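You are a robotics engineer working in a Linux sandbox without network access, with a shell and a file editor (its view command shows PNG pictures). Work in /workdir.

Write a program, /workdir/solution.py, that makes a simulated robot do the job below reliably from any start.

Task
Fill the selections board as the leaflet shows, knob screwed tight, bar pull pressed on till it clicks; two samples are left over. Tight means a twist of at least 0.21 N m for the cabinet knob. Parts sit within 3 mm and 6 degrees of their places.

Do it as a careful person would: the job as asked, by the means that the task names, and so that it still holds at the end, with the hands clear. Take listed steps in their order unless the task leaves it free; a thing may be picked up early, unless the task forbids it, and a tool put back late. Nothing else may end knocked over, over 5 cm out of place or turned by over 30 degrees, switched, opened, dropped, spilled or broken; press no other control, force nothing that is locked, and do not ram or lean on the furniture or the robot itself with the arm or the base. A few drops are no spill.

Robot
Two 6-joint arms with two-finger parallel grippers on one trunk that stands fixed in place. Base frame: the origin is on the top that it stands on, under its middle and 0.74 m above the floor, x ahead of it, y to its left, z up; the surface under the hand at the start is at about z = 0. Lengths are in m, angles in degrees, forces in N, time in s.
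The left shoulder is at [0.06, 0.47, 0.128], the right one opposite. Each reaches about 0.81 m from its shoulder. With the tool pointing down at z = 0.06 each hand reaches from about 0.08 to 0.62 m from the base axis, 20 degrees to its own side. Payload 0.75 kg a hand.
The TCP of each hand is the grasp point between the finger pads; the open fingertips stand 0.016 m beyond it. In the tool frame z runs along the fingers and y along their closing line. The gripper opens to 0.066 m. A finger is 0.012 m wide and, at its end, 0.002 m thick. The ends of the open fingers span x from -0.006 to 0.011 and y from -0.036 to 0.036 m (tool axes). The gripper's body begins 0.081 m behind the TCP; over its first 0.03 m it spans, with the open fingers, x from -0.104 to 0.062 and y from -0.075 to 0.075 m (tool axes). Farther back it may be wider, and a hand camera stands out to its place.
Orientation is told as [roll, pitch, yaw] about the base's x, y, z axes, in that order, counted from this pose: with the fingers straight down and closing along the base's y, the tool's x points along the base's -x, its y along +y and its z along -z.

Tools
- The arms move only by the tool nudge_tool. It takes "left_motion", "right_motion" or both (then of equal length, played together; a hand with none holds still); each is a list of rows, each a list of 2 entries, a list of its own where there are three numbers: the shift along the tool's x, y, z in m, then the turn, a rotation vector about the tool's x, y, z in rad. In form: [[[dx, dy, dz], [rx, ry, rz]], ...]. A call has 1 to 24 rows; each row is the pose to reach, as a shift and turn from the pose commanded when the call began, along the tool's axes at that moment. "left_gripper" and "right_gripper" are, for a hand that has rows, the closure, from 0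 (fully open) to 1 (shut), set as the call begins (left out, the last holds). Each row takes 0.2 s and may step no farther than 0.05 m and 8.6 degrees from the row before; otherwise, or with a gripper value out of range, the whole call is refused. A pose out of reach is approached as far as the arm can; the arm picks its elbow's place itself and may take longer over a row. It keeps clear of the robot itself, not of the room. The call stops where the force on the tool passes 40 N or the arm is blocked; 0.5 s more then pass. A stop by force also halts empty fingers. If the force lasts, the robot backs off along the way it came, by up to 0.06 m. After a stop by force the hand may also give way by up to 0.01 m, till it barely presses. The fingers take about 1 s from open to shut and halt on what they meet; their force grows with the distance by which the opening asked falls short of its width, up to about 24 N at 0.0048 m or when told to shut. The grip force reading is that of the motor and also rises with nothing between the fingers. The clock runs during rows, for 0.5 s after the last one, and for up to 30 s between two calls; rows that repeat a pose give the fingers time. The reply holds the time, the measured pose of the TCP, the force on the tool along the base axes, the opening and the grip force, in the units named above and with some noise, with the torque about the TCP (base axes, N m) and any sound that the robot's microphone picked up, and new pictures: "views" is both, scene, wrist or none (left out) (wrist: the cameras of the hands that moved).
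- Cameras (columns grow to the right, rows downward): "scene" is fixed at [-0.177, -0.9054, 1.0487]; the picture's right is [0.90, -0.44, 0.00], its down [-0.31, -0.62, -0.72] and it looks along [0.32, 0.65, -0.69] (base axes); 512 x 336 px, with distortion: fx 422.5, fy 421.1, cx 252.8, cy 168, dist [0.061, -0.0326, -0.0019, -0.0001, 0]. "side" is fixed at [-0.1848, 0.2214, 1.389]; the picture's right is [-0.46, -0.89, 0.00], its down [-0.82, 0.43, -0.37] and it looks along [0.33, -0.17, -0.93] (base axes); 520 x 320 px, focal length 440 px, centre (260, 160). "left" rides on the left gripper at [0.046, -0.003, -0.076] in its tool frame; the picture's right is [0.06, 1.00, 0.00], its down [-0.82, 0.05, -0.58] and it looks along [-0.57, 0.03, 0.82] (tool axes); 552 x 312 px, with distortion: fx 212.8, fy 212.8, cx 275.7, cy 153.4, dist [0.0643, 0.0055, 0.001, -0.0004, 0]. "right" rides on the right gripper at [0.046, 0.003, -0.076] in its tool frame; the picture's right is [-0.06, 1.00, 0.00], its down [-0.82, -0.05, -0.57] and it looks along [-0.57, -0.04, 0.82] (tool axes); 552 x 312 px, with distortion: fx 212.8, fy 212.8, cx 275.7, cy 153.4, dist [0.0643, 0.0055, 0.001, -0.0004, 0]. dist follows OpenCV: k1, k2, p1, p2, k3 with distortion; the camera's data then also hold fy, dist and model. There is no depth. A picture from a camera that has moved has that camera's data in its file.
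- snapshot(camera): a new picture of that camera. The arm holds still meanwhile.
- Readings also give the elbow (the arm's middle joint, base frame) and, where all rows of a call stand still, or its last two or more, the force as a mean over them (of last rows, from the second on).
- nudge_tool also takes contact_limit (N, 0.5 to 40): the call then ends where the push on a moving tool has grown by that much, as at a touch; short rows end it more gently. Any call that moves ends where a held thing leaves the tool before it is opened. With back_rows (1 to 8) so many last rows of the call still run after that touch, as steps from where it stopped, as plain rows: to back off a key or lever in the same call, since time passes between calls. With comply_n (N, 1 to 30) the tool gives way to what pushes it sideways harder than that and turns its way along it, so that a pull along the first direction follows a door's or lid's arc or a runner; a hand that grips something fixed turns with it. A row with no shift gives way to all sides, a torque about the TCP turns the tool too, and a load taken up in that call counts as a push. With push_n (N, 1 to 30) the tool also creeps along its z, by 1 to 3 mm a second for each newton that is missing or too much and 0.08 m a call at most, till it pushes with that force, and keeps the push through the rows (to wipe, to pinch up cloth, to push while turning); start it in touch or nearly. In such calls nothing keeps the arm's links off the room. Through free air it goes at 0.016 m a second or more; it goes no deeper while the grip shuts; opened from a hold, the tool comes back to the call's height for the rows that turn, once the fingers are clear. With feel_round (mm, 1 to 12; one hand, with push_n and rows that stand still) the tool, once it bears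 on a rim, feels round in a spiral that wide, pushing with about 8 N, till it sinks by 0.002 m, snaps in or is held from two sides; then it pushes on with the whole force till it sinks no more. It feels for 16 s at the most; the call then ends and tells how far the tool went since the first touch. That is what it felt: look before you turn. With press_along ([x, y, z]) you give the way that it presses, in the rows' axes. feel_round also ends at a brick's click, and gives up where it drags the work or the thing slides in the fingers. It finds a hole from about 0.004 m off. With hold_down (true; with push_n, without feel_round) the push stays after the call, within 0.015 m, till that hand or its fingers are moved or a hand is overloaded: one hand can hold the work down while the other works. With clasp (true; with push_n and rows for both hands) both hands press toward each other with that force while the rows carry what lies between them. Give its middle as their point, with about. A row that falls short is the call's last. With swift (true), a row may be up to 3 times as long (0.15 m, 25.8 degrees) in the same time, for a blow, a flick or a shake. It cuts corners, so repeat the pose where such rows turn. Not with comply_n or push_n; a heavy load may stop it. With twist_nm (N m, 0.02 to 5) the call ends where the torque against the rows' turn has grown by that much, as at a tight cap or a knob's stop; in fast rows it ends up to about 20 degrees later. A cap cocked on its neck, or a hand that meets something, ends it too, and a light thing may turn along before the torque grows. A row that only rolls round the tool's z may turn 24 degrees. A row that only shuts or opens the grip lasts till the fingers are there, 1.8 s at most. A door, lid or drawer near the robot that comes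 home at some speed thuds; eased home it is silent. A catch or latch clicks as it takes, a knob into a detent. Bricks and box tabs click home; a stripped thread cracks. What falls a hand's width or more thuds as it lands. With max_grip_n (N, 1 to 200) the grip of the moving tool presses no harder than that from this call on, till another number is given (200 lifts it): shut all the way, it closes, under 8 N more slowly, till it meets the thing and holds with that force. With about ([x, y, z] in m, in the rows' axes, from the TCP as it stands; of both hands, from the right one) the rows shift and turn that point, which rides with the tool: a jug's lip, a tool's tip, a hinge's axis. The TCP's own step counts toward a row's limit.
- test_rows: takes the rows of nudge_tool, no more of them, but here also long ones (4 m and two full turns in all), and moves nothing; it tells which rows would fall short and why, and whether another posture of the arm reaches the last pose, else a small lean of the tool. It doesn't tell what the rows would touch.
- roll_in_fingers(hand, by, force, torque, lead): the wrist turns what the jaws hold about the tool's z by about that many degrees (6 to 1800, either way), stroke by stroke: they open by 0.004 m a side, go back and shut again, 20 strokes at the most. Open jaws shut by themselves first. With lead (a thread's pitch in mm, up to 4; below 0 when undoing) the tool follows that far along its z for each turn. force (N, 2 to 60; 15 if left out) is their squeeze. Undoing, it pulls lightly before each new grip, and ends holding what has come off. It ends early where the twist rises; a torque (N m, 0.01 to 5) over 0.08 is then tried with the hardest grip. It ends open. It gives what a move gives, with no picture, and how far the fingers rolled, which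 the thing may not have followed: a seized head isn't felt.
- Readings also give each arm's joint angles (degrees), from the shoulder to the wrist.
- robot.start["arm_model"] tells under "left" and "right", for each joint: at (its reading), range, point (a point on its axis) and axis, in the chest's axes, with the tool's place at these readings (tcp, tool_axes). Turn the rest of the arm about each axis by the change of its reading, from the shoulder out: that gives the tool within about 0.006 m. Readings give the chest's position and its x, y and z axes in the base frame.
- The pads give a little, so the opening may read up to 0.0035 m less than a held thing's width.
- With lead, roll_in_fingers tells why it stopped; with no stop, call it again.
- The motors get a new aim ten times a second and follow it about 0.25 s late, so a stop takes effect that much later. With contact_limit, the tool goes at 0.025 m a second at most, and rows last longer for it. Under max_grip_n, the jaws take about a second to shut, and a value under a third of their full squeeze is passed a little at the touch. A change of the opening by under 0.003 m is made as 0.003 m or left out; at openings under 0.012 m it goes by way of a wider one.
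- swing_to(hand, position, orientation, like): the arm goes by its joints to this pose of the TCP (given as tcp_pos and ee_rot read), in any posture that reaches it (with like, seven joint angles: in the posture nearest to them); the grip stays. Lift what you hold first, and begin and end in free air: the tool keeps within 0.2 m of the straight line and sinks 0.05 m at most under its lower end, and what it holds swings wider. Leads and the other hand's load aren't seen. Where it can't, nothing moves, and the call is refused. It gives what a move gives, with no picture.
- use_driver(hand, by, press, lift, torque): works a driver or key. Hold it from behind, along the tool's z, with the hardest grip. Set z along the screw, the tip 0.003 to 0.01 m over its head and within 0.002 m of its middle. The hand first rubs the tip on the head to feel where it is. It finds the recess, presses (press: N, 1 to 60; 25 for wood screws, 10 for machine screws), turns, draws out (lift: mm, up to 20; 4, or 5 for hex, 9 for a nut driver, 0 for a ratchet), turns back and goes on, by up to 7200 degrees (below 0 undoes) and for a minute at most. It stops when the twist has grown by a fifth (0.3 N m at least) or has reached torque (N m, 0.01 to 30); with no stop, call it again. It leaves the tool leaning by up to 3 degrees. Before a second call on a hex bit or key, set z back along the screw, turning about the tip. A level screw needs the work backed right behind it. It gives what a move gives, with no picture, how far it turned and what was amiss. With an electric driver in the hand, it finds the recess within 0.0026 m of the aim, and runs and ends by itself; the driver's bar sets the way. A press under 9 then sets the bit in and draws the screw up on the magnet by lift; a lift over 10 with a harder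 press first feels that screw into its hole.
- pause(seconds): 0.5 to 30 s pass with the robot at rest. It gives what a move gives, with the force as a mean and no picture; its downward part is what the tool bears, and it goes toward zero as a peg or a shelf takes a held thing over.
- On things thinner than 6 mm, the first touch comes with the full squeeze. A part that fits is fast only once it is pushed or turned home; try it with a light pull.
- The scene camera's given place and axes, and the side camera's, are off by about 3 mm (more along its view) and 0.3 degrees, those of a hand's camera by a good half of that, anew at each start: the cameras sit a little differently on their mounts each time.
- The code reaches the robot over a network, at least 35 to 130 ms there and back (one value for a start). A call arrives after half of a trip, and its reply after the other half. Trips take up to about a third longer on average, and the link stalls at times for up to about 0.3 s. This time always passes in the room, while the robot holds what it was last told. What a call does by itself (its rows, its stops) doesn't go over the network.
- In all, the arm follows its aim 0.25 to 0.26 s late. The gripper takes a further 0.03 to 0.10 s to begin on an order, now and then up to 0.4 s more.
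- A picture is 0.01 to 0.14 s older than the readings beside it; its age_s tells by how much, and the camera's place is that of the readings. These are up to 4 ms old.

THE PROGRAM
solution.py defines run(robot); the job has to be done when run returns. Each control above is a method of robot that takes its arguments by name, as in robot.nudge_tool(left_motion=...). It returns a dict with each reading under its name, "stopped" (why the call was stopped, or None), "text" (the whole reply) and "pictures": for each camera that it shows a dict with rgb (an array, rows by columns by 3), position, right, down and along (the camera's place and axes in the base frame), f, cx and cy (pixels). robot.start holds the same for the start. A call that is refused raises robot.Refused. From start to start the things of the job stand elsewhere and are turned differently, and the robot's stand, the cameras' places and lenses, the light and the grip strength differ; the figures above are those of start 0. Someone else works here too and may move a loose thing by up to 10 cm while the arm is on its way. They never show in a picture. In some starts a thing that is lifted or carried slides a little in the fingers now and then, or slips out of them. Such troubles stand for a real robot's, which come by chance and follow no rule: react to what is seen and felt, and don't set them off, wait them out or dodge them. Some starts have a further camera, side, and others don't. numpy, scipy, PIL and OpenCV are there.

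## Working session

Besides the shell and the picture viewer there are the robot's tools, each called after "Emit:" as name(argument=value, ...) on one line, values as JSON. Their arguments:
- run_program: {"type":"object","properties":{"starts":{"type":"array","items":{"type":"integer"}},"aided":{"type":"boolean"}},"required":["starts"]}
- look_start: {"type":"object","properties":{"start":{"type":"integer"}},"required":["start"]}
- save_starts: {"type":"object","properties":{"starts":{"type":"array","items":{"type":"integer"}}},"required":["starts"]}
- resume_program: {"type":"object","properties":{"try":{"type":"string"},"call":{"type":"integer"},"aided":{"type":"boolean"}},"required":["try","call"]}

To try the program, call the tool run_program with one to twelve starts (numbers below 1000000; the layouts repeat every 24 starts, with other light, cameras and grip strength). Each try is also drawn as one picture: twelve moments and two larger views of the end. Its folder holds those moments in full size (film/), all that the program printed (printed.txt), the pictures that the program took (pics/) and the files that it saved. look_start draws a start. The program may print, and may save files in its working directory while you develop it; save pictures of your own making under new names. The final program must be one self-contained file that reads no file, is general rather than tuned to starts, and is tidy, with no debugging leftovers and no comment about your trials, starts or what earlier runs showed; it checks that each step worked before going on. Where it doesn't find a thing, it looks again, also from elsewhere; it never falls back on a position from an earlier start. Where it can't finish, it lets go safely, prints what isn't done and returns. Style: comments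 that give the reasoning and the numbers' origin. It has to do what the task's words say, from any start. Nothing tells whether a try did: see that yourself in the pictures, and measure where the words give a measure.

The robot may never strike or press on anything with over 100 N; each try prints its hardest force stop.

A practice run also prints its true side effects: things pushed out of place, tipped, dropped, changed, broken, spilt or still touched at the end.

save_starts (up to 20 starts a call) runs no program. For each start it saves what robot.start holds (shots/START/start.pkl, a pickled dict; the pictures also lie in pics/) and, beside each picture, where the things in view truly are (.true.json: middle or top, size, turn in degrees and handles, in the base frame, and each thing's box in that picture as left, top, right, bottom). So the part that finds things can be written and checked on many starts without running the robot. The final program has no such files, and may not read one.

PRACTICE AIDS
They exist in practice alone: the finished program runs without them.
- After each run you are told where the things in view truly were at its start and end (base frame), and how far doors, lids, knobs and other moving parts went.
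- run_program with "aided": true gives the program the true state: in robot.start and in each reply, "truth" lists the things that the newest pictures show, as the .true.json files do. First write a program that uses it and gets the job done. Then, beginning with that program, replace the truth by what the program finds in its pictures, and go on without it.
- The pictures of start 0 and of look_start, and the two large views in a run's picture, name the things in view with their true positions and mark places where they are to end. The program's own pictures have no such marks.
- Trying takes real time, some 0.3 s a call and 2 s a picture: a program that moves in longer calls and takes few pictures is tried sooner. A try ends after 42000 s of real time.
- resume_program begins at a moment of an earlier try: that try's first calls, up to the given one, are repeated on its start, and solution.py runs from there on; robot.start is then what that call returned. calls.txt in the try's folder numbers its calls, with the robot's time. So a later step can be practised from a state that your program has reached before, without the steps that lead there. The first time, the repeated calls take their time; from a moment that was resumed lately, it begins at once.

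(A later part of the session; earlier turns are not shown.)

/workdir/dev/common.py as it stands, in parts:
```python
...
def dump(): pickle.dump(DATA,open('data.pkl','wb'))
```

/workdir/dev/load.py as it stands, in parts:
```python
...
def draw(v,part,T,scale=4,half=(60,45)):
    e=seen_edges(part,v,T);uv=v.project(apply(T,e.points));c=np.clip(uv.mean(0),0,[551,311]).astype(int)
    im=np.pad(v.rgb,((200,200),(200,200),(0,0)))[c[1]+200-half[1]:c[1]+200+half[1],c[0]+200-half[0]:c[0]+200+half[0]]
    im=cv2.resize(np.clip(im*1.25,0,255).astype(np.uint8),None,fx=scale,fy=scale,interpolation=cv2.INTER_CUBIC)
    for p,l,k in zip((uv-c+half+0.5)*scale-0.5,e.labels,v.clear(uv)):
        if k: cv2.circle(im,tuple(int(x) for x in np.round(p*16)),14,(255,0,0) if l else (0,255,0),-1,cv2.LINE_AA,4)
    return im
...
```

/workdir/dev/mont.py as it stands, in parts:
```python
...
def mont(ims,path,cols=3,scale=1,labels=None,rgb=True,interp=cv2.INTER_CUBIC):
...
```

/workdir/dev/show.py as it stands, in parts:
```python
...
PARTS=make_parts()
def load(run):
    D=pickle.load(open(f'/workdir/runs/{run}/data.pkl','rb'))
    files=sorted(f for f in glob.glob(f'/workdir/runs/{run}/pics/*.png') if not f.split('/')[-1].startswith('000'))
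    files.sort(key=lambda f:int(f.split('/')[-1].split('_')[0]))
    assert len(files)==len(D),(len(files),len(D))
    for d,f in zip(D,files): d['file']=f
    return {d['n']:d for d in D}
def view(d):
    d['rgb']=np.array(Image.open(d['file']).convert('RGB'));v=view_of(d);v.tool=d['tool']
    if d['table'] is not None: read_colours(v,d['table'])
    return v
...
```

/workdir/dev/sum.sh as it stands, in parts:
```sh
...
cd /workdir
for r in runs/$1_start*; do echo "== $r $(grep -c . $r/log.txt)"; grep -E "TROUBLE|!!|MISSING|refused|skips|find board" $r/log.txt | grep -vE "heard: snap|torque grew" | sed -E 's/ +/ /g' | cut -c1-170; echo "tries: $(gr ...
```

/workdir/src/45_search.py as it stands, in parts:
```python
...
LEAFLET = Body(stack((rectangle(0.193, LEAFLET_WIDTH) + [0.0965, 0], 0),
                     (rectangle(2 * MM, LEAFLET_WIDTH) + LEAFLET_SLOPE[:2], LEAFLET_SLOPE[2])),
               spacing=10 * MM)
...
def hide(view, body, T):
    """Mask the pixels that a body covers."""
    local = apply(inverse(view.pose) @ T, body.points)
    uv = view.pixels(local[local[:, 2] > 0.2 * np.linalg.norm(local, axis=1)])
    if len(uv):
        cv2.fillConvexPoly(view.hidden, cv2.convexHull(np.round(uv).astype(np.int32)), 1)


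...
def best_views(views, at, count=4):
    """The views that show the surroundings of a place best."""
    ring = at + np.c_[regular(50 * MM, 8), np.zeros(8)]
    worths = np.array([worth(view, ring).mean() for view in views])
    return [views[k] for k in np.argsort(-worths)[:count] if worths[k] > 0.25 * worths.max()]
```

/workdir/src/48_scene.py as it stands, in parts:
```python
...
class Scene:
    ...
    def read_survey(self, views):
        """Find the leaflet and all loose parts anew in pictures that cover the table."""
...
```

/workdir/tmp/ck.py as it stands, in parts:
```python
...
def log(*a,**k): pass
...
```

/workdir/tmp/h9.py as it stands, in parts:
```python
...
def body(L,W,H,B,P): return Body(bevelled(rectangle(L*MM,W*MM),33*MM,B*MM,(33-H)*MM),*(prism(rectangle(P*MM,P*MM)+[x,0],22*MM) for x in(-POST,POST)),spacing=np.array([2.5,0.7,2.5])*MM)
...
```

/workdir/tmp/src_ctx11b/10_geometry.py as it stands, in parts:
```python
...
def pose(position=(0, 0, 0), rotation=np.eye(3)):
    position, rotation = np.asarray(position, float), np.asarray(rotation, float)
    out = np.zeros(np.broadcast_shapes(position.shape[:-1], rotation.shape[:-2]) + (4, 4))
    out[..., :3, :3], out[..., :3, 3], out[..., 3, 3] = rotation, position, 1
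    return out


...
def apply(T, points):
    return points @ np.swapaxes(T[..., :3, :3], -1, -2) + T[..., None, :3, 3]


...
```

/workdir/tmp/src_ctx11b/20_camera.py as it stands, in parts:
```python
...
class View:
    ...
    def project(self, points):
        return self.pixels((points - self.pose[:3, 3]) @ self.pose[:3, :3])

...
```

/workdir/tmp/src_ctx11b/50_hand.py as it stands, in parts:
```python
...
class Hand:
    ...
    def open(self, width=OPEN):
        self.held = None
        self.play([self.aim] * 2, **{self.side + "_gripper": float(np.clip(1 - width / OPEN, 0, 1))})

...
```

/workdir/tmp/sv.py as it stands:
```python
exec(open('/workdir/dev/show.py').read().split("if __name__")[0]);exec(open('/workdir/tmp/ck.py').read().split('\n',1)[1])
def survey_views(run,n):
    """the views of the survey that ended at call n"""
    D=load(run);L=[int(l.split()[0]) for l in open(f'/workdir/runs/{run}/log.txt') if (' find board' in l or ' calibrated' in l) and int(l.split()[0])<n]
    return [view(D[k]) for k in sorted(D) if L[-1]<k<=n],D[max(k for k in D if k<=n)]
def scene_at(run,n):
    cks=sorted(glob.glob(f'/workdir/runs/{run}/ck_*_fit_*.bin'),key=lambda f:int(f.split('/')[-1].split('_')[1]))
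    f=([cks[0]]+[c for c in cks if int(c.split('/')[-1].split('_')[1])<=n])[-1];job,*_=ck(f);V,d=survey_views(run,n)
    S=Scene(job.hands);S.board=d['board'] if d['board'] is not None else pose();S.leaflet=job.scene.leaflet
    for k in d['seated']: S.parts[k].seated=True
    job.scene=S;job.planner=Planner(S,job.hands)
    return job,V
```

```bash
cd /workdir && for s in 200 201 202 203 204 205; do echo "== $s"; grep -E "plan knob|take knob|put knob|loose knob|TROUBLE.*knob|TROUBLE.*arm|refused knob" runs/049_start$s/log.txt | sed -E 's/ +/ /g' | cut -c1-170 | uniq | head -34; done
```

```text
== 200
1865 plan knob right 1.0 lean 0 0 open [50. 50.] True [ 71. -10. 143. -1. 45. -7. 52. 25. 86. -1. 67. -101.]
1870 loose knob [ 0. -0.2 -0.9 0. 0. -0. ] 1.81
1873 loose knob [-0.2 -0.1 0.3 -0. 0. -0. ] 1.88
1873 take knob right [-0.1 0.5 -0.5 0. 0.1 0.1] 3
1879 TROUBLE the knob was let go T[-178. -260. 13.] y113.0 t67 
1943 TROUBLE no hand can take the knob from where it is to its place T[-178. -260. 13.] y113.0 t67 
2008 TROUBLE no hand can take the knob from where it is to its place T[-178. -260. 13.] y113.0 t67 
2073 TROUBLE no hand can take the knob from where it is to its place T[-178. -260. 13.] y113.0 t67 
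2138 TROUBLE no hand can take the knob from where it is to its place T[-178. -260. 13.] y113.0 t67 
2203 TROUBLE no hand can take the knob from where it is to its place T[-178. -260. 13.] y113.0 t67 
== 201
2405 refused knob 0 9 6
2407 plan knob right 2.5 lean 0 0 open [50. 50.] True [ 5. -21. 152. -5. 47. 7. 58. 21. 93. -4. 65. -105.]
2412 loose knob [ 0. 0.7 -0.9 -0. 0. -0. ] 1.77
2416 loose knob [-0. -0.2 0.1 -0. 0. -0. ] 1.61
2416 take knob right [-0.2 1.1 -0. 0. 0.1 -0.1] 4
2423 TROUBLE the knob was let go T[ 128. -166. 13.] y-141.0 t67 
2490 plan knob right 14.2 lean 44 -30 open [50. 50.] False [ 29. 15. 125. 76. 31. -73. 33. 19. 110. -32. 70. -42.]
2496 loose knob [-3.2 0.8 0.1 4.9 3. 3.4] 1.0
2499 loose knob [-6.9 0.4 -0.8 -0.4 1.4 20.3] 1.05
2501 loose knob [-5.3 -1. -4.6 0.3 12.9 10.4] 0.75
2503 loose knob [ 0.7 -1.5 -0.8 2.4 5.5 0.9] 0.88
2505 loose knob [ 3.7 1.2 1.2 -2.5 4.3 -1.8] 0.96
2505 take knob right [ 0.7 -12.3 6.9 -0.2 1.3 4.2] 6
2505 TROUBLE the fingers do not get down round the knob T[ 127. -156. 13.] y145.0 t69 
2572 TROUBLE no hand can take the knob from where it is to its place T[ 127. -156. 13.] y145.0 t69 
2639 plan knob right 12.7 lean 30 -40 open [50. 50.] False [ 35. 41. 70. 14. 92. -152. -5. 18. 115. 36. 68. 48.]
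2644 loose knob [ 7. -1. -0.8 -0.9 2.2 7.3] 1.38
2647 loose knob [ 0. 0.2 3.5 -2.4 8.2 -1.2] 1.4
2649 loose knob [ 0. 1.6 1.1 1.5 3.7 -4.5] 1.28
2651 loose knob [ 2.7 0.2 1. 3.3 2.7 -0.4] 1.19
2653 loose knob [ 0.4 -2.7 2.1 -0.3 7. 7.5] 1.14
2653 take knob right [-0.2 3.7 -1.5 -4.5 -8.3 -4.4] 6
2653 TROUBLE the fingers do not get down round the knob T[ 127. -156. 13.] y145.0 t69 
2723 plan knob right 8.8 lean 29 -40 open [50. 50.] False [ 36. 41. 70. 13. 91. -150. 9. 22. 109. 41. 62. 59.]
2728 loose knob [ 6.4 -1.6 -0.4 2.1 2.4 10.2] 1.32
2731 plan knob right 9.9 lean 32 -40 open [50. 50.] False [ 39. 49. 55. 5. 105. -145. 9. 22. 109. 41. 62. 59.]
2736 loose knob [ 1.2 -7.2 -0.2 1.3 1.4 19.9] 1.62
2739 plan knob right 12.1 lean 32 -40 open [50. 50.] False [ 43. 51. 52. -2. 108. -162. 9. 22. 109. 41. 62. 59.]
2744 loose knob [-1.3 2.2 1.9 0.6 2.3 -2.2] 1.28
2747 loose knob [-0.1 2.2 -0.1 -0.5 -0.7 -6. ] 1.28
2749 loose knob [ 1.5 1.5 -0.2 1.6 -1.8 -3.9] 1.3
2751 loose knob [-0.7 -1. -1.1 0.5 -1.5 -0.1] 1.44
2751 take knob right [0.3 0.9 0.8 0.2 1.6 0.2] 5
2756 TROUBLE the knob was let go T[ -34. -333. 14.] y-126.0 t69 
== 202
1465 plan knob right 1.0 lean 0 0 open [50. 50.] True [ 54. -3. 134. 4. 48. -23. 50. 24. 86. 4. 68. -102.]
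1470 loose knob [-0.2 0.3 -1.5 0. -0. 0. ] 1.61
1473 loose knob [ 0. 0. 0.1 0. -0. -0. ] 1.77
1473 take knob right [ 0.4 -0.6 0.9 -0. -0. 0.4] 3
1479 TROUBLE the knob was let go T[-155. -215. 15.] y23.0 t180 
1545 plan knob right 6.2 lean -46 59 open [35.2 35.2] False [ 100. 10. 133. -40. 67. -37. -21. 37. 95. 58. 81. -139.]
1550 loose knob [ 0.3 0.6 0.6 -0. -0. 0. ] 1.94
1554 loose knob [-0.2 0.1 0.7 -0. -0. -0. ] 1.59
1554 take knob right [-0.2 0.3 -0.3 0.1 0.1 0.3] 4
1559 TROUBLE the knob was let go T[ 49. -356. 14.] y145.0 t68 
1625 plan knob right 6.3 lean 49 -20 open [50. 50.] False [ -13. 5. 146. 82. 48. -146. -5. 29. 89. 21. 73. 47.]
1630 loose knob [-0. 0.7 -0.4 -0.4 1.7 -0.1] 1.65
1633 loose knob [-0.1 0.3 -0.5 -1.5 -0.2 1.1] 1.53
1633 take knob right [-0.4 0.9 0.6 -0.3 1.3 -1.4] 3
1641 put knob [ 0.8 -0.6 -1.7 -0.1 0.1 -0. ]
1645 plan knob right 0.9 lean 0 0 open [50. 50.] True [ 4. 22. 98. 3. 59. 2. 50. 25. 86. 4. 68. -102.]
1650 loose knob [ 1.5 -1.3 -1.8 0. -0. -0. ] 1.72
1655 loose knob [ 0.1 -0.1 0.2 -0. 0. -0. ] 1.65
1655 take knob right [ 0.5 -0.2 -0.4 -0.2 -0.1 0.1] 5
== 203
1622 plan knob right 0.9 lean 0 0 open [50. 50.] True [ -3. 13. 112. 0. 55. -2. 51. 25. 85. 1. 70. -99.]
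1627 loose knob [-0.6 0.5 -0.9 0. -0. -0. ] 1.56
1631 loose knob [ 0.2 -0.1 -0. -0. 0. 0. ] 1.41
1631 take knob right [-0.3 -0.5 0. 0. 0.2 0. ] 4
1637 TROUBLE the knob was let go T[ 23. -271. 15.] y108.0 t180 
1703 plan knob right 6.1 lean -46 59 open [35.2 35.2] False [ 8. 18. 119. 46. 71. 42. -12. 29. 111. 62. 73. -139.]
1709 loose knob [-0. 0.2 0.1 0. 0. 0. ] 1.2
1712 loose knob [-0.2 0.2 -0.3 0. 0. -0. ] 1.15
1712 take knob right [-0.7 0.8 0.2 -0.1 -0.2 -0.3] 3
1718 TROUBLE the knob was let go T[ 127. -347. 13.] y132.0 t67 
1787 plan knob right 5.6 lean 59 -10 open [50. 50.] False [ 36. 43. 84. -40. 98. 143. 16. 24. 96. 1. 71. 2.]
1794 loose knob [-1.7 -0.2 0.7 1.3 0.2 -1.5] 1.95
1797 loose knob [-0.7 5.6 1. -5.9 -1.7 -6.7] 1.17
1799 loose knob [ 1.1 0.7 1.1 -6.8 2.7 0.9] 1.14
1801 loose knob [-2.6 2.3 1.4 -4.1 1.8 -9. ] 1.21
1802 TROUBLE the right arm was stopped: stopped in row 17 (right hand): the force on the tool passed its limit at 40 N (the readings are from after the stop); the command
1872 plan knob right 5.5 lean 59 -10 open [50. 50.] False [ 36. 43. 84. -40. 99. 143. 16. 24. 96. 1. 71. 2.]
1878 loose knob [-0.2 -0.8 -0.7 0.2 -0.8 -1.2] 1.89
1881 loose knob [-0.4 1.4 0.8 -3.7 -2. -2.3] 1.08
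1883 loose knob [-0.3 3. 0.8 -4.9 2.2 -2.8] 1.17
1885 loose knob [ 1. 1.5 1.1 -4.9 2.3 1.5] 1.26
1886 TROUBLE the right arm was stopped: stopped in row 18 (right hand): the force on the tool passed its limit at 40 N (the readings are from after the stop); the command
1955 plan knob right 5.5 lean 59 -10 open [50. 50.] False [ 37. 42. 84. -41. 98. 143. 16. 24. 96. 1. 71. 2.]
1961 loose knob [-1.2 -0.5 -0.6 1.3 -1.9 -3.2] 1.88
1964 loose knob [ -3.2 4.5 1.5 -5.8 -1.9 -13. ] 1.29
1966 loose knob [ 0.6 -0. 0.5 -4.2 2.4 -3.2] 1.12
1968 loose knob [ 1.7 0.4 0.5 -2.6 1.1 2.1] 1.32
1970 loose knob [ 2.8 1. 0. -0.6 -1.3 6.2] 1.1
1970 take knob right [13.9 0.9 1. -6.5 0.3 0.3] 6
1970 TROUBLE the fingers do not get down round the knob T[ 127. -347. 13.] y132.0 t67 
2040 plan knob right 5.5 lean 59 -10 open [50. 50.] False [ 36. 43. 83. -40. 99. 143. 16. 24. 96. 1. 71. 2.]
2047 loose knob [-1.1 -0.8 0.1 -1.1 -1.2 -2.4] 1.85
2051 loose knob [-0. 4.8 0.9 -5.3 0.5 -3.3] 1.2
2053 loose knob [ 1.2 1.2 1.4 -6.9 -0.4 0.9] 1.19
== 204
1857 plan knob right 5.3 lean 59 -10 open [50. 50.] False [ -10. 25. 119. 63. 73. -144. 16. 19. 102. 3. 67. 4.]
1862 loose knob [ 0.6 1.5 0. 3.7 1.1 -1.6] 1.63
1865 loose knob [ 1.3 -2.6 -0.4 4.4 -1.9 -2. ] 1.26
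1867 loose knob [ 4.1 -0.1 1.5 5.7 2.7 -12.5] 1.38
1868 TROUBLE the right arm was stopped: stopped in row 19 (right hand): the force on the tool passed its limit at 45 N (the readings are from after the stop); the command
1937 plan knob right 5.4 lean 59 -10 open [50. 50.] False [ -11. 25. 119. 63. 73. -144. 16. 19. 102. 3. 67. 4.]
1942 loose knob [ 0.1 1. 0.9 1.6 1.9 -1.8] 1.66
1945 loose knob [ 2.7 -3.2 0.8 8.2 -2.1 -4.4] 1.2
1947 loose knob [-2.4 0.6 1. 1.9 3.3 4.2] 1.14
1948 TROUBLE the right arm was stopped: stopped in row 17 (right hand): the force on the tool passed its limit at 43 N (the readings are from after the stop); the command
2017 plan knob right 5.3 lean 59 -10 open [50. 50.] False [ -11. 25. 119. 63. 73. -144. 16. 19. 102. 3. 67. 4.]
2022 loose knob [ 1.1 1.5 -0.8 1.6 2.6 -2.5] 1.66
2025 loose knob [ 1.2 -4.6 -0.8 2.7 2.5 -3.4] 1.21
2027 loose knob [-0.5 -1.5 -0.3 -0.6 -2.4 2.2] 1.2
2029 loose knob [ 3.3 -0.9 0.9 4.8 1.9 -8.7] 1.14
2031 loose knob [-2. 0.6 0.5 1. -2.3 1.4] 1.13
2031 take knob right [ 6.7 2. 3.8 -0.7 -0.9 -3.5] 6
2031 TROUBLE the fingers do not get down round the knob T[ 80. -329. 14.] y-14.0 t69 
2100 plan knob right 5.3 lean 59 -10 open [50. 50.] False [ -11. 25. 119. 63. 73. -144. 16. 19. 102. 3. 67. 4.]
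2105 loose knob [ 0.3 1.8 0. 2.3 4.8 -2.6] 1.65
2110 loose knob [ 0.8 -2.7 -0.1 4.9 -0.3 -1.4] 1.34
2112 loose knob [ 0.6 -1.5 0.5 3.6 -1. -1.1] 1.32
2114 loose knob [ 1. -0.4 0. 0.3 -3.8 -1.3] 1.27
2115 TROUBLE the right arm was stopped: stopped in row 17 (right hand): the force on the tool passed its limit at 45 N (the readings are from after the stop); the command
2184 plan knob right 5.3 lean 59 -10 open [50. 50.] False [ -10. 25. 119. 62. 73. -144. 16. 19. 102. 3. 67. 4.]
2189 loose knob [ 0.7 1.2 0.5 2.3 2.2 -2.4] 1.65
2193 loose knob [-0.1 -4.6 -0.8 2.7 0.8 1.1] 1.24
2195 loose knob [ 1.3 -1.9 0.6 4.9 -1.8 -3. ] 1.28
2197 loose knob [ 0.4 -0.6 -0.3 -0.7 -2.4 -0.8] 1.17
2199 loose knob [-1. -2.2 0.6 3.3 1. 2.1] 1.38
2199 take knob right [ 7.9 1.9 1.6 -2.5 -3.1 -0.5] 7
2199 TROUBLE the fingers do not get down round the knob T[ 80. -329. 14.] y-14.0 t69 
2268 plan knob right 5.3 lean 59 -10 open [50. 50.] False [ -10. 25. 119. 62. 73. -144. 16. 19. 102. 3. 67. 4.]
2273 loose knob [ 0.6 1.7 -0.7 1.5 4.2 -2.3] 1.65
== 205
1529 plan knob right 1.1 lean 0 0 open [50. 50.] True [ 17. -15. 147. -1. 45. 18. 52. 25. 86. -1. 67. -98.]
1534 loose knob [ 0. 0.1 -1.7 0. -0. -0. ] 1.82
1537 loose knob [ 0.1 -0. -0.1 0. 0. -0. ] 1.77
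1537 take knob right [ 0.1 0.4 -0.3 0. 0. -0.2] 3
1543 TROUBLE the knob was let go T[ -4. -348. 15.] y-11.0 t0 
1609 plan knob right 1.0 lean 0 0 open [50. 50.] True [ 25. -4. 136. -1. 46. -4. 52. 25. 86. -1. 67. -98.]
1615 loose knob [ 0.3 -0. -1.9 0. -0. -0. ] 1.82
1618 loose knob [ 0.2 0.3 -0.4 -0. 0. -0. ] 1.8
1618 take knob right [-0.2 0.9 0.6 -0.1 0.1 0.3] 3
1624 TROUBLE the knob was let go T[ -20. -348. 13.] y-44.0 t67 
1690 plan knob right 10.4 lean 31 -40 open [50. 50.] False [ 51. -13. 153. -53. 36. 82. 8. 38. 79. 22. 93. 34.]
1696 loose knob [-4.8 -3.4 0.1 -0.3 -1.8 -9.7] 1.42
1699 plan knob right 10.7 lean 33 -40 open [50. 50.] False [ 55. -9. 151. -51. 43. 94. 8. 38. 79. 22. 93. 34.]
1704 loose knob [ 1.1 -5.3 0.4 3.4 -1. -19.3] 1.52
1707 plan knob right 7.0 lean 51 -20 open [50. 50.] False [ 69. 1. 154. -70. 54. 155. 13. 27. 92. 13. 74. 38.]
1712 loose knob [-1.2 1.1 0.7 2. -0.1 -0.2] 1.44
1715 loose knob [ 0.6 -4.1 -2. -1.2 -2.9 -12.5] 1.41
1717 loose knob [ 2.8 4.3 1.8 1.7 -6.4 7.4] 1.36
1719 loose knob [-1. 3.4 0.7 2. -2.7 6.2] 1.09
1719 TROUBLE a pose is out of the right arm's reach T[ -20. -348. 13.] y-44.0 t67 
1788 plan knob right 10.5 lean 31 -40 open [50. 50.] False [ 51. -13. 154. -53. 36. 82. 8. 38. 79. 22. 93. 34.]
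1794 loose knob [-0.2 0.2 -0.6 -0.3 2.1 -0.4] 1.62
1797 loose knob [-0.1 0. -1.1 -1.9 2.6 0.6] 1.88
1799 loose knob [-0.2 -0.5 -0.2 -2.3 0.5 0.5] 1.76
1799 take knob right [ 0.3 -0.9 -0.2 2.1 0.7 -1.3] 4
1806 put knob [-0.4 0.1 -0.6 0.1 0. 0. ]
1810 plan knob right 1.0 lean 0 0 open [50. 50.] True [ 20. 17. 105. -1. 55. -9. 52. 25. 86. -1. 67. -98.]
1815 loose knob [ 2.2 -1.8 -0.7 0. -0. 0. ] 1.87
1818 loose knob [-0.1 -0.1 -0.2 -0. 0. -0. ] 1.86
1818 take knob right [-0. -0.1 0.3 -0. -0.2 0.2] 3
```

```bash
cd /workdir && cat > tmp/crop.py <<'EOF'
exec(open('/workdir/dev/show.py').read().split("if __name__")[0])
ims=[];labs=[]
for arg in sys.argv[1:]:
    run,ns=arg.split(':');D=load(run)
    for n in map(int,ns.split(',')):
        d=D[min(D,key=lambda k:abs(k-n))];v=view(d);name,T=d['fits'][-1]
        ims.append(draw(v,PARTS[name],T,2,(100,75)));labs.append(f'{run[-3:]} {n}')
mont(ims,'/workdir/tmp/a.png',4,labels=labs)
EOF
python3 tmp/crop.py 049_start203:1794,1797,1799,1801 049_start204:1862,1865,1867,1945 049_start201:2496,2499,2644,2647 049_start205:1696,1704,1712,1715
```

```text
(no output)
```

View /workdir/tmp/a.png

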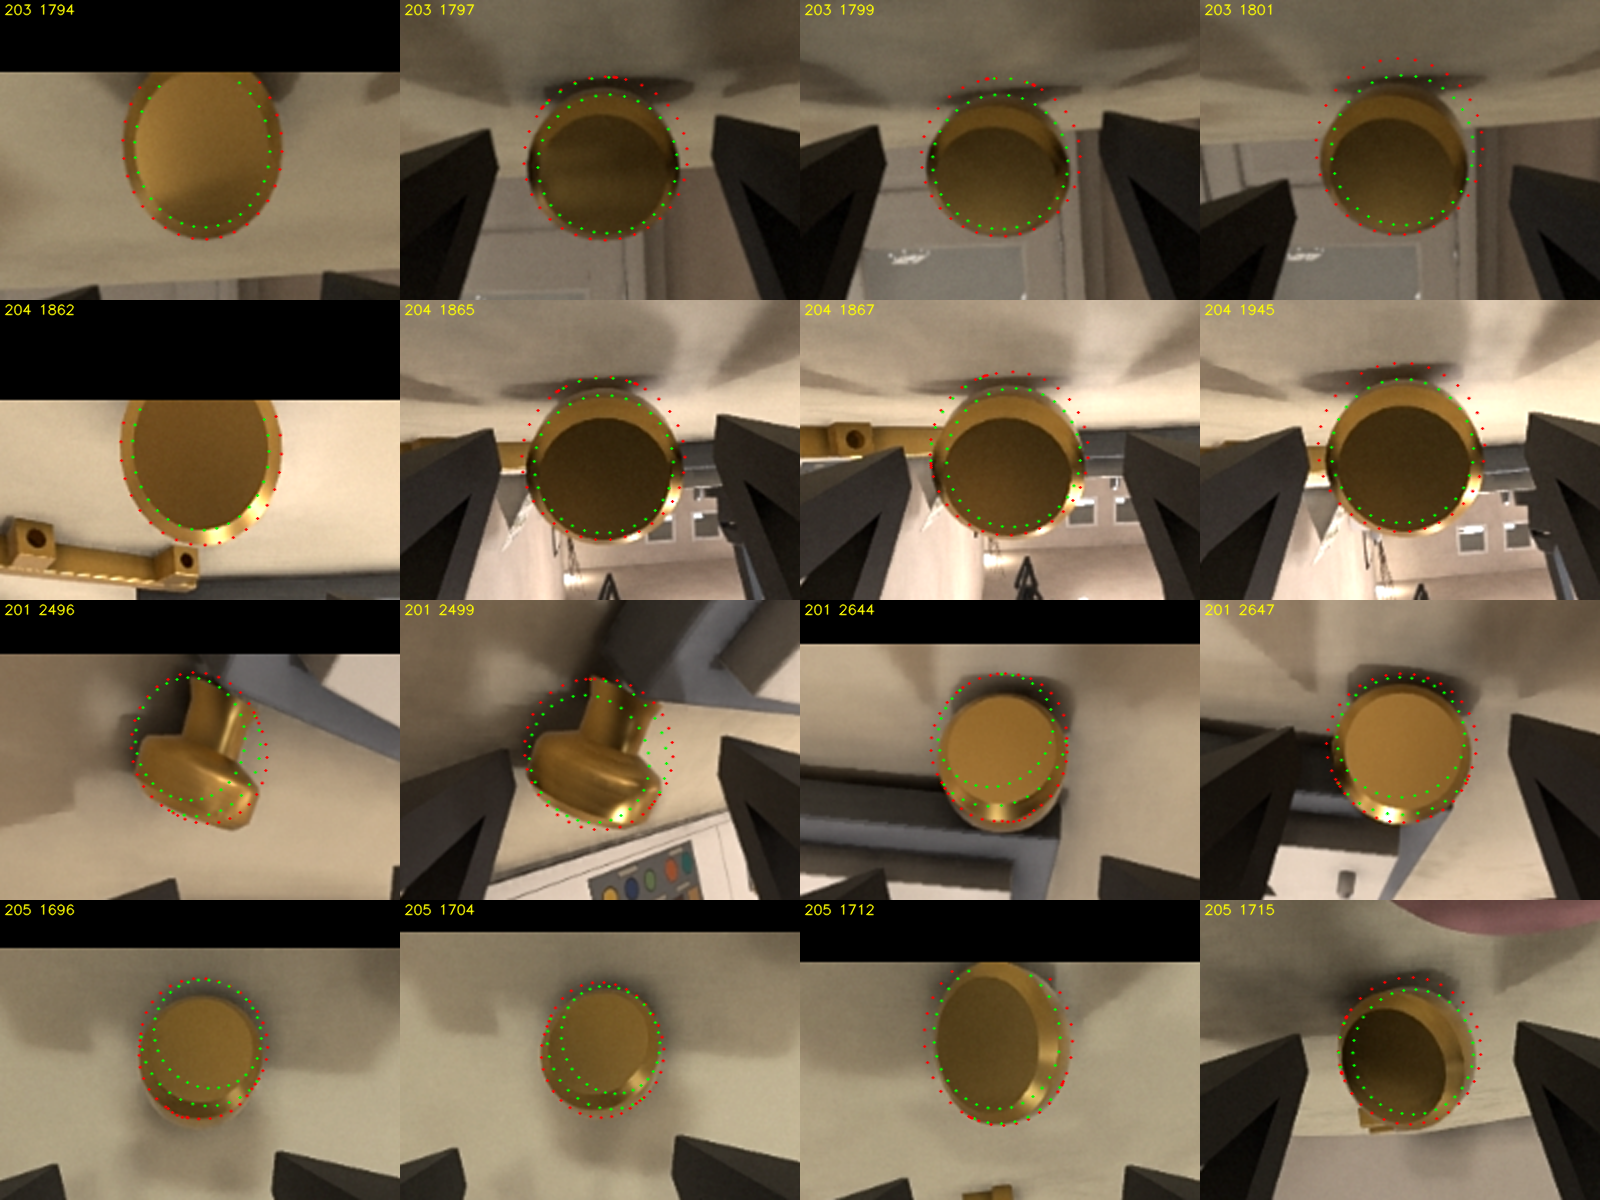

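```bash
cd /workdir && cat > tmp/crop2.py <<'EOF'
exec(open('/workdir/dev/show.py').read().split("if __name__")[0])
ims=[];labs=[]
for arg in sys.argv[1:]:
    run,ns=arg.split(':');D=load(run)
    for n in map(int,ns.split(',')):
        d=D[min(D,key=lambda k:abs(k-n))];v=view(d);name,T=d['fits'][-1]
        ims.append(draw(v,PARTS[name],T,2,(80,60)));labs.append(f'{run[-3:]} {n}')
        v.rgb=np.repeat(v.chances[PARTS[name].colour][...,None],3,2)*np.uint8(1);ims.append(draw(v,PARTS[name],T,2,(80,60)));labs.append('')
mont(ims,'/workdir/tmp/a.png',6,labels=labs)
EOF
grep -E "oak|survey" runs/049_start201/log.txt | sed -E 's/ +/ /g' | cut -c1-130 | sed -n 5,40p;  grep -E "backplate" runs/049_start201/log.txt | grep -v survey | sed -E 's/ +/ /g' | cut -c1-130 | sed -n 5,40p
python3 tmp/crop2.py 049_start203:1794,1797 049_start204:1862,1865 049_start201:2496,2499,2644,2647 049_start205:1696,1704,1712,1715
```

```text
108 take oak left [ 0.1 0.5 0.5 0.1 -0.2 0.1] 3
114 DROP oak from [125. 329. 78.]
114 TROUBLE the oak was let go T[150. 295. 23.] y171.0 t90 
178 survey [215.9 45.9 -2.8] oak:MISSING walnut:[ 79. 221. -1.]1.8 ash:[ 55. 310. -1.]1.6 marble:[-194. 161. 0.]1.6 granite:[-59. 
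178 LANDED oak T[150. 295. 23.] y171.0 t90 | seen None
178 TROUBLE the oak is not to be seen T[150. 295. 23.] y171.0 t90 
243 survey [215.8 45.5 -3. ] oak:MISSING walnut:[ 78. 221. 1.]1.9 ash:[ 55. 310. 0.]1.3 marble:[-194. 161. 0.]1.7 granite:[-59. 27
243 RESURVEY oak T[150. 295. 23.] y171.0 t90 | seen None
243 TROUBLE the oak is not to be seen T[150. 295. 23.] y171.0 t90 
308 survey [215.9 45.9 -2.8] oak:[157. 294. 5.]1.1 walnut:[ 78. 221. 1.]1.9 ash:[ 55. 310. -1.]1.5 marble:[-194. 161. 0.]1.6 grani
308 RESURVEY oak T[150. 295. 23.] y171.0 t90 | seen (array([157., 294., 14.]), 0, np.float64(1.09))
313 plan oak left 1.1 lean 0 0 open [64. 64.] True [ 25. 16. 107. 0. 54. -71. 57. 18. 103. 0. 57. 60.]
318 loose oak [ 1.9 -0.8 -0.1 -0. -0. -0.5] 0.78
321 loose oak [-1.3 0.5 1.1 -0. -0. 0. ] 0.79
323 loose oak [ 0.9 -0.1 1.6 -0. 0. 0. ] 0.78
323 take oak left [-0. 0.4 -1.3 -0. 0.1 0. ] 4
324 TROUBLE the fingers have not got hold of the oak T[158. 294. 23.] y-10.0 t90 
391 survey [216.1 46. -2.9] oak:[164. 293. 1.]1.0 walnut:[ 78. 221. -0.]1.8 ash:[ 55. 310. -1.]1.5 marble:[-194. 161. 0.]1.6 grani
391 RESURVEY oak T[155. 295. 23.] y7.0 t90 | seen (array([164., 293., 10.]), 0, np.float64(1.02))
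396 plan oak left 1.1 lean 0 0 open [64. 64.] True [ 25. 17. 106. 0. 54. -68. 57. 17. 103. 0. 57. 60.]
401 loose oak [-1.2 0. -0.8 0. -0. -1.4] 0.8
404 loose oak [-3.1 0.3 -0.8 -0. -0. -0.1] 0.81
406 loose oak [ 2. -0.1 -0.2 -0. 0. 0. ] 0.83
406 take oak left [ 0.3 1.3 -0. 0.1 0.1 -0.2] 4
407 TROUBLE the fingers have not got hold of the oak T[161. 295. 23.] y-6.0 t90 
474 survey [215.8 45.8 -2.8] oak:[166. 294. 9.]1.2 walnut:[ 77. 221. 2.]1.9 ash:[ 54. 310. 2.]1.4 marble:[-194. 161. 1.]1.7 granit
474 RESURVEY oak T[160. 295. 23.] y-5.0 t90 | seen (array([166., 294., 19.]), 0, np.float64(1.18))
479 plan oak left 1.0 lean 0 0 open [64. 64.] True [ 25. 16. 105. 0. 56. -68. 57. 17. 103. 0. 57. 60.]
484 loose oak [ 5.4 -0.4 -0.5 -0. -0. -0.6] 0.77
487 loose oak [-2.2 0.1 0.3 0. -0. -0.1] 0.78
489 loose oak [ 1. -1. 0.7 -0. -0. 0. ] 0.73
491 loose oak [ 0.2 0.5 1.8 0. -0. 0. ] 0.73
493 loose oak [ 0.2 0.7 0.5 -0. -0. -0. ] 0.77
493 take oak left [ 0. -0.2 -0.2 0.2 -0. 0. ] 6
494 TROUBLE the fingers have not got hold of the oak T[169. 293. 23.] y174.0 t90 
494 FAILED oak the oak could not be fitted, and the later steps have to wait for it T[169. 293. 23.] y174.0 t90
1946 DROP backplate from [ 38. -99. 73.]
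1946 TROUBLE the backplate was let go T[ 28. -88. 41.] y-71.0 t46 
2013 LANDED backplate T[ 28. -88. 41.] y-71.0 t46 | seen (array([ 30., -93., 38.]), 108, np.float64(1.43))
2015 plan backplate right 13.5 lean 32 40 open [28. 28.] False [ 71. 35. 76. -28. 90. 103. -7. 13. 122. 43. 60. -36.]
2021 loose backplate [-14.8 0.3 -0.5 -5.2 1.3 -13.6] 0.8
2024 plan backplate right 15.2 lean -27 40 open [28. 28.] False [ 65. 39. 68. -11. 98. -72. 41. 14. 121. -51. 61. 42.]
2030 loose backplate [ 6.2 -5.7 0.3 -0.4 -0.7 4.9] 1.05
2033 plan backplate right 16.4 lean 37 40 open [28. 28.] False [ 71. 40. 69. -26. 100. 108. -7. 13. 122. 43. 60. -36.]
2039 loose backplate [-8.3 7.1 0.1 -3.2 -2.7 -6.1] 0.96
2042 plan backplate right 15.3 lean -23 40 open [28. 28.] False [ 61. 37. 70. -3. 95. -71. 41. 14. 121. -51. 61. 42.]
2048 loose backplate [10. -8. -0.9 3.5 0.4 9.8] 1.14
2051 plan backplate right 15.8 lean 37 40 open [28. 28.] False [ 72. 38. 73. -29. 96. 107. -7. 13. 122. 43. 60. -36.]
2057 loose backplate [-8.4 4.8 -0.7 -2.9 0.1 -4.7] 0.84
2060 plan backplate right 15.3 lean 29 40 open [28. 28.] False [ 66. 39. 69. -16. 98. 107. -7. 13. 122. 43. 60. -36.]
2065 loose backplate [ 0.7 1. 1.1 -2.6 4.3 -7.1] 0.94
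2066 TROUBLE the backplate is no nearer to its place T[ 28. -88. 41.] y-71.0 t46 
2130 RESURVEY backplate T[ 28. -88. 41.] y-71.0 t46 | seen (array([ 28., -92., 39.]), 67, np.float64(1.48))
2132 plan backplate right 2.3 lean 47 -20 open [52. 52.] True [ 80. 18. 114. -66. 54. 123. 63. 35. 74. -14. 87. -24.]
2138 loose backplate [ 1.4 -1.6 -1. 0. -0.2 0.8] 0.2
2138 TROUBLE the backplate is not where it was T[ 28. -88. 41.] y-71.0 t46 
2205 RESURVEY backplate T[ 28. -88. 41.] y-71.0 t46 | seen (array([ 29., -90., 36.]), 64, np.float64(1.44))
2207 plan backplate right 3.6 lean 44 -20 open [42. 52.] True [ 79. 19. 111. -61. 56. 127. 63. 35. 74. -14. 87. -24.]
2213 loose backplate [-0.6 -0.4 0.8 -0.1 -0.1 -5.7] 0.28
2213 TROUBLE the backplate is not where it was T[ 28. -88. 41.] y-71.0 t46 
2280 RESURVEY backplate T[ 28. -88. 41.] y-71.0 t46 | seen (array([ 30., -90., 38.]), 97, np.float64(1.45))
2282 plan backplate right 11.9 lean 40 40 open [28. 28.] False [ 78. 19. 107. -54. 57. 103. -7. 13. 122. 43. 60. -36.]
2288 loose backplate [ -7.9 7.3 1.4 0.6 -5. -24.3] 0.75
2291 plan backplate right 11.2 lean -30 40 open [28. 28.] False [ 75. 27. 90. -35. 73. -72. 41. 14. 121. -51. 61. 42.]
2297 loose backplate [ -2.9 -12.7 1.8 -6.8 0.2 -17.5] 0.95
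2300 plan backplate right 12.6 lean 35 40 open [28. 28.] False [ 73. 34. 79. -31. 90. 116. -7. 13. 122. 43. 60. -36.]
2306 loose backplate [-3.8 3.3 0.3 -3.2 -1.3 11.8] 0.77
2309 plan backplate right 12.5 lean -25 40 open [28. 28.] False [ 71. 30. 82. -23. 84. -77. 41. 14. 121. -51. 61. 42.]
2315 loose backplate [ 5.3 -5. -0.1 -3.2 1.1 -8.1] 1.08
2318 plan backplate right 14.0 lean 40 40 open [28. 28.] False [ 74. 37. 75. -33. 94. 111. -7. 13. 122. 43. 60. -36.]
2324 loose backplate [-1.5 2.2 0.5 -3.2 -1.1 23.1] 0.92
2327 plan backplate right 13.8 lean -30 40 open [28. 28.] False [ 74. 30. 84. -30. 83. -88. 41. 14. 121. -51. 61. 42.]
```

View /workdir/tmp/a.png

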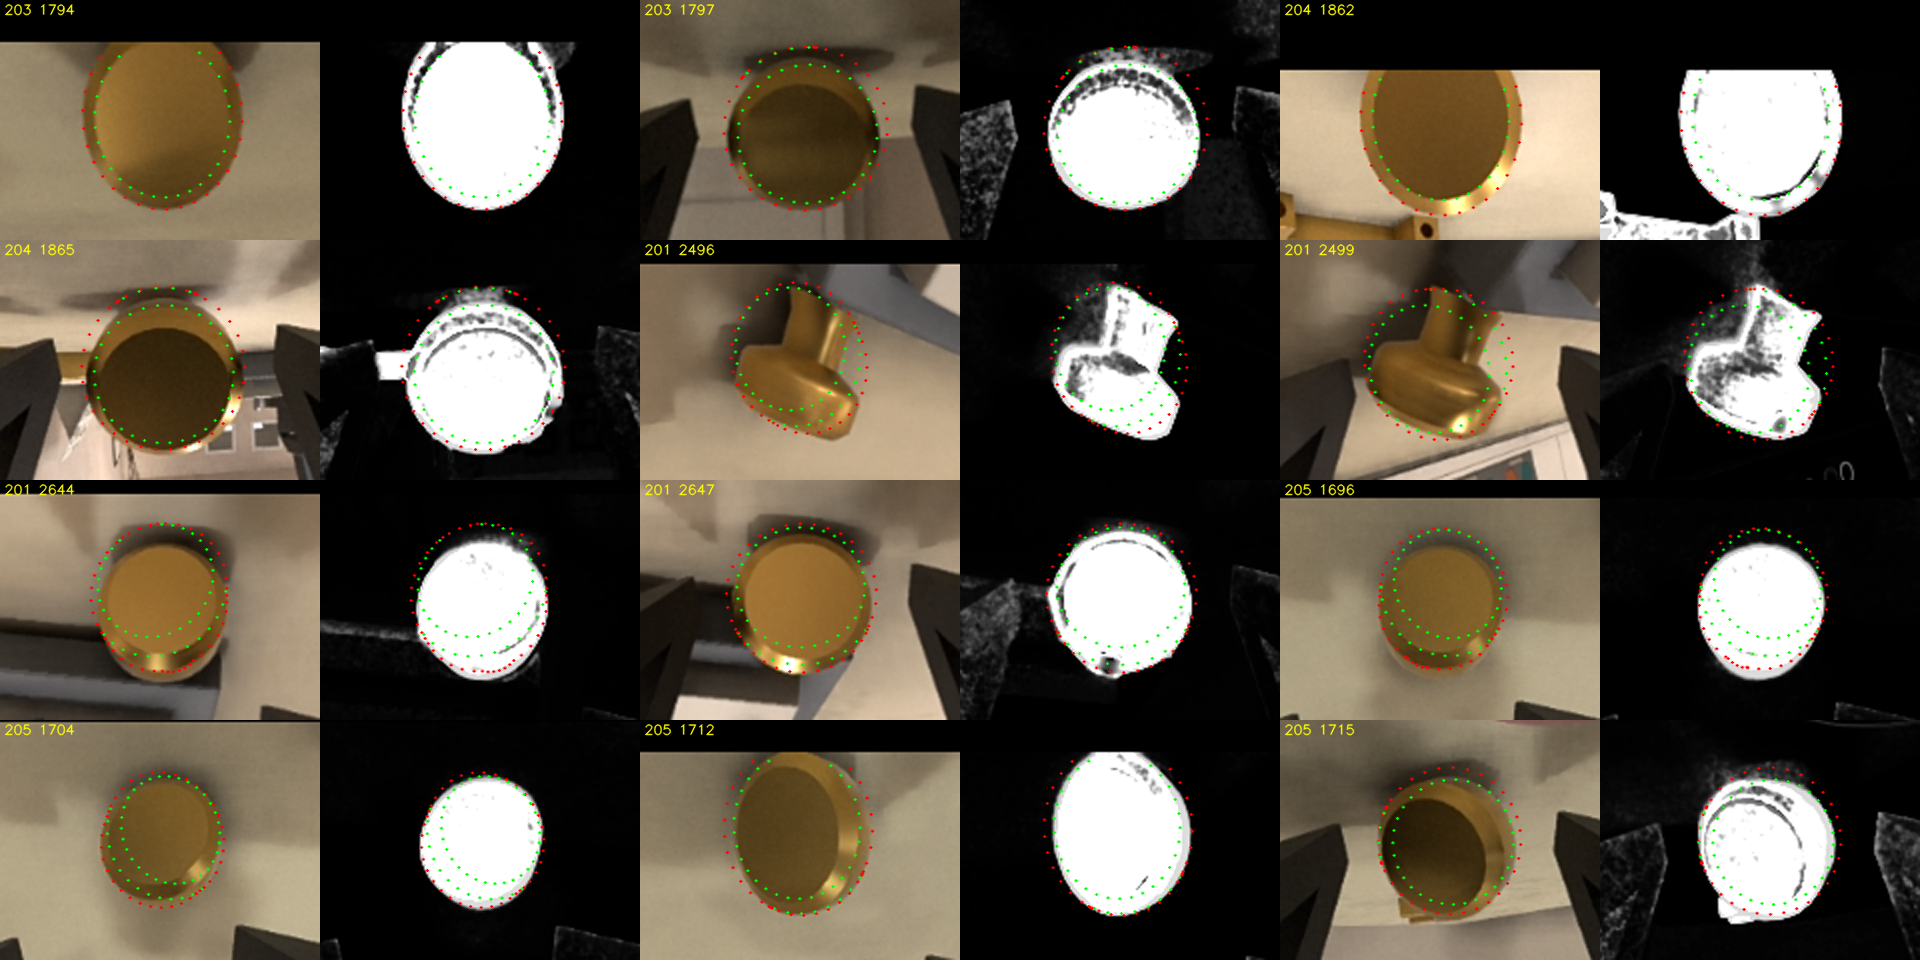

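```bash
cd /workdir && nproc && free -g | head -2 && cat tmp/ck.py && cat > tmp/dv.py <<'EOF'
exec(open('/workdir/tmp/sv.py').read())
import re,os
from multiprocessing import Pool
def cases(pat):
    out=[]
    for r in sorted(glob.glob(f'/workdir/runs/{pat}_start*')):
        for l in open(r+'/log.txt'):
            m=re.match(r'(\d+) (LANDED|RESURVEY) (\w+) T\[([^\]]*)\] y(\S+) t(\d+)',l)
            if m: out.append((r.split('/')[-1],int(m[1]),m[3],np.array(m[4].split(),float),int(m[6])))
    return out
def tilt_of(T): return np.degrees(np.arccos(np.clip(T[2,2],-1,1)))
def prepared(case):
    run,n,name,c,t=case;job,V=scene_at(run,n);S=job.scene
    S.parts[name].handled=True
    return job,V,S,S.parts[name]
def one(case):
    run,n,name,c,t=case;job,V,S,p=prepared(case)
    keep=[k for k,q in S.parts.items() if q.seated or k==name or (q.colour in('brass','yellow') and p.colour in('brass','yellow')) or (q.colour==p.colour)]
    S.parts={k:S.parts[k] for k in keep};t0=time.time();S.read_survey(V);dt=time.time()-t0
    if p.pose is None: return f'{run[-3:]} {n} {name} t{t} MISSING best {max([s for s,q,T in S.candidates if q is p],default=0):.2f}',True,None
    e=apply(p.pose,p.body.middle[None])[0]*1000-c;tl=tilt_of(p.pose)
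    dtl=abs(tl-t) if name in('knob','pull') else abs(min(tl,180-tl)-min(t,180-t))
    others=[s for s,q,T in S.candidates if q is p and abs(tilt_of(T)-tl)>25]
    bad=np.linalg.norm(e)>4 or dtl>10
    return f'{run[-3:]} {n} {name} t{t} seen t{tl:.0f} err {e.round(0)} s{p.score:.2f} other {max(others,default=0):.2f} dir {np.degrees(np.arctan2(p.pose[1,2],p.pose[0,2])):.0f} {dt:.0f}s',bad,p.pose
if __name__=='__main__':
    C=[c for c in cases(os.environ.get('PAT','049')) if eval(sys.argv[1] if len(sys.argv)>1 else 'True',dict(name=c[2],t=c[4],run=c[0],n=c[1],c=c[3]))]
    with Pool(int(os.environ.get('J',4))) as P: R=P.map(one,C,1)
    for line,bad,_ in R:
        if bad or os.environ.get('ALL'): print('BAD' if bad else '   ',line)
    print(sum(r[1] for r in R),'bad of',len(R))
    pickle.dump(list(zip(C,R)),open('/workdir/tmp/dv.pkl','wb'))
EOF
export OMP_NUM_THREADS=1 OPENBLAS_NUM_THREADS=1; time ALL=1 python3 tmp/dv.py "name=='knob' or 20<t<160 and name!='pull'"
```

```text
2
               total        used        free      shared  buff/cache   available
Mem:               3           0           3           0           0           3
exec(open('/workdir/dev/load.py').read())
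import io,zlib
class FakeRobot:
    class Refused(Exception): pass
    def test_rows(s,**k): return dict(text='every row is in reach')
class Un(pickle.Unpickler):
    def persistent_load(s,i): return FakeRobot() if i=='robot' else globals()[i]
def log(*a,**k): pass
def ck(f):
    job,things,n,tr,b0=Un(io.BytesIO(zlib.decompress(open(f,'rb').read()))).load()
    return job,things,tr,b0
    200 883 teal t90 seen t90 err [ 0. -0.  0.] s1.88 other 1.18 dir -20 3s
    200 971 teal t90 seen t90 err [ 0. -0.  1.] s1.75 other 1.10 dir -20 4s
    200 1547 yellow t90 seen t90 err [ 0. -0. -2.] s1.90 other 1.34 dir -150 23s
    200 1943 knob t67 seen t69 err [ 0.  1. -0.] s1.77 other 1.44 dir -114 25s
    200 2008 knob t67 seen t69 err [-0.  1. -1.] s1.73 other 1.49 dir -114 22s
    200 2073 knob t67 seen t69 err [ 0.  0. -0.] s1.70 other 1.62 dir -114 23s
    200 2138 knob t67 seen t69 err [ 0.  1. -0.] s1.81 other 1.49 dir -113 24s
    200 2203 knob t67 seen t69 err [-0.  1. -1.] s1.74 other 1.61 dir -114 21s
BAD 201 178 oak t90 MISSING best 0.98
BAD 201 243 oak t90 MISSING best 0.66
BAD 201 308 oak t90 seen t0 err [ 7. -1. -9.] s1.09 other 0.39 dir -47 5s
BAD 201 391 oak t90 seen t0 err [  9.  -2. -13.] s1.02 other 0.33 dir 175 5s
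BAD 201 474 oak t90 seen t0 err [ 6. -1. -4.] s1.18 other 0.00 dir -19 3s
    201 1899 yellow t26 seen t26 err [ 0. -0.  1.] s1.65 other 1.61 dir 179 26s
BAD 201 2013 backplate t46 seen t108 err [ 2. -5. -3.] s1.43 other 1.41 dir 60 31s
BAD 201 2130 backplate t46 seen t67 err [ 0. -4. -2.] s1.48 other 1.47 dir -179 28s
BAD 201 2205 backplate t46 seen t64 err [ 1. -2. -5.] s1.44 other 1.29 dir 176 31s
BAD 201 2280 backplate t46 seen t97 err [ 2. -2. -3.] s1.45 other 1.40 dir 94 30s
BAD 201 2399 backplate t46 seen t69 err [ 1. -3. -7.] s1.51 other 1.46 dir -118 27s
    201 2488 knob t67 seen t69 err [3. 1. 2.] s1.43 other 1.42 dir -125 28s
    201 2572 knob t69 seen t71 err [-1. -1.  2.] s1.49 other 1.46 dir 2 30s
    201 2637 knob t69 seen t70 err [-2. -1.  3.] s1.59 other 1.48 dir 3 28s
    201 2721 knob t69 seen t69 err [-1. -1.  2.] s1.52 other 1.44 dir 2 32s
    201 2820 knob t69 seen t69 err [ 0. -1. -2.] s1.57 other 1.51 dir -57 24s
    202 803 orange t90 seen t90 err [-1. -1.  1.] s1.94 other 1.21 dir 8 3s
    202 1543 knob t180 seen t180 err [ 0. -0. -1.] s1.70 other 1.58 dir 56 24s
    202 1623 knob t67 seen t69 err [-0.  0. -0.] s1.75 other 1.64 dir -115 25s
    203 787 teal t90 seen t90 err [-0.  0. -1.] s1.72 other 0.97 dir -39 3s
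    203 1701 knob t180 seen t180 err [-0. -0. -0.] s1.77 other 1.62 dir 161 25s
    203 1785 knob t67 seen t69 err [ 0. -1. -1.] s1.64 other 1.60 dir 86 24s
    203 1870 knob t67 seen t69 err [-1. -0.  1.] s1.72 other 1.55 dir 86 25s
    203 1953 knob t67 seen t69 err [-0. -0. -0.] s1.68 other 1.30 dir 87 25s
    203 2038 knob t67 seen t69 err [-1. -0. -0.] s1.67 other 1.51 dir 86 24s
    204 1935 knob t69 seen t69 err [ 0. -1. -1.] s1.67 other 1.41 dir -83 21s
    204 2015 knob t69 seen t69 err [-0. -1.  0.] s1.69 other 1.51 dir -83 21s
    204 2098 knob t69 seen t69 err [ 0. -1.  0.] s1.72 other 1.51 dir -83 22s
    204 2182 knob t69 seen t69 err [-0. -1. -0.] s1.65 other 1.43 dir -83 21s
    204 2266 knob t69 seen t69 err [-0. -1.  0.] s1.70 other 1.49 dir -83 19s
    205 494 marble t21 seen t20 err [ 0.  0. -0.] s1.78 other 0.78 dir -91 8s
    205 1412 backplate t90 seen t89 err [ 0.  0. -0.] s1.91 other 1.38 dir -2 36s
BAD 205 1492 backplate t146 seen t90 err [-163.  187.   21.] s1.51 other 0.97 dir 178 33s
    205 1607 knob t0 seen t0 err [-1.  0.  1.] s1.81 other 1.73 dir -16 24s
    205 1688 knob t67 seen t69 err [-0. -0.  2.] s1.90 other 1.61 dir -178 23s
    205 1786 knob t67 seen t69 err [ 0. -1. -0.] s1.89 other 1.60 dir -177 11s
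11 bad of 44
real	4m29.966s
user	8m45.442s
sys	0m2.743s
```

```bash
cd /workdir && cat > tmp/dv2.py <<'EOF'
exec(open('/workdir/tmp/dv.py').read().split("if __name__")[0])
C={(c[0][-3:],c[1]):c for c in cases('049')};ims=[]
for key in [('201',178),('201',243),('201',2013),('201',2488),('204',1261)]:
    case=C[key];job,V,S,p=prepared(case);at=case[3]/1000
    for v in V: hide(v,LEAFLET,S.leaflet)
    for v in (best_views(V,at,4)*4)[:4]:
        c=v.project(at[None])[0].round().astype(int);h=45
        for im in (v.rgb,np.repeat(v.chances[p.colour][...,None],3,2)):
            ims.append(cv2.resize(np.pad(im,((h,h),(h,h),(0,0)))[c[1]:c[1]+2*h,c[0]:c[0]+2*h],(220,220),interpolation=cv2.INTER_CUBIC))
mont(ims,'/workdir/tmp/a.png',8)
EOF
python3 tmp/dv2.py
```

```text
(no output)
```

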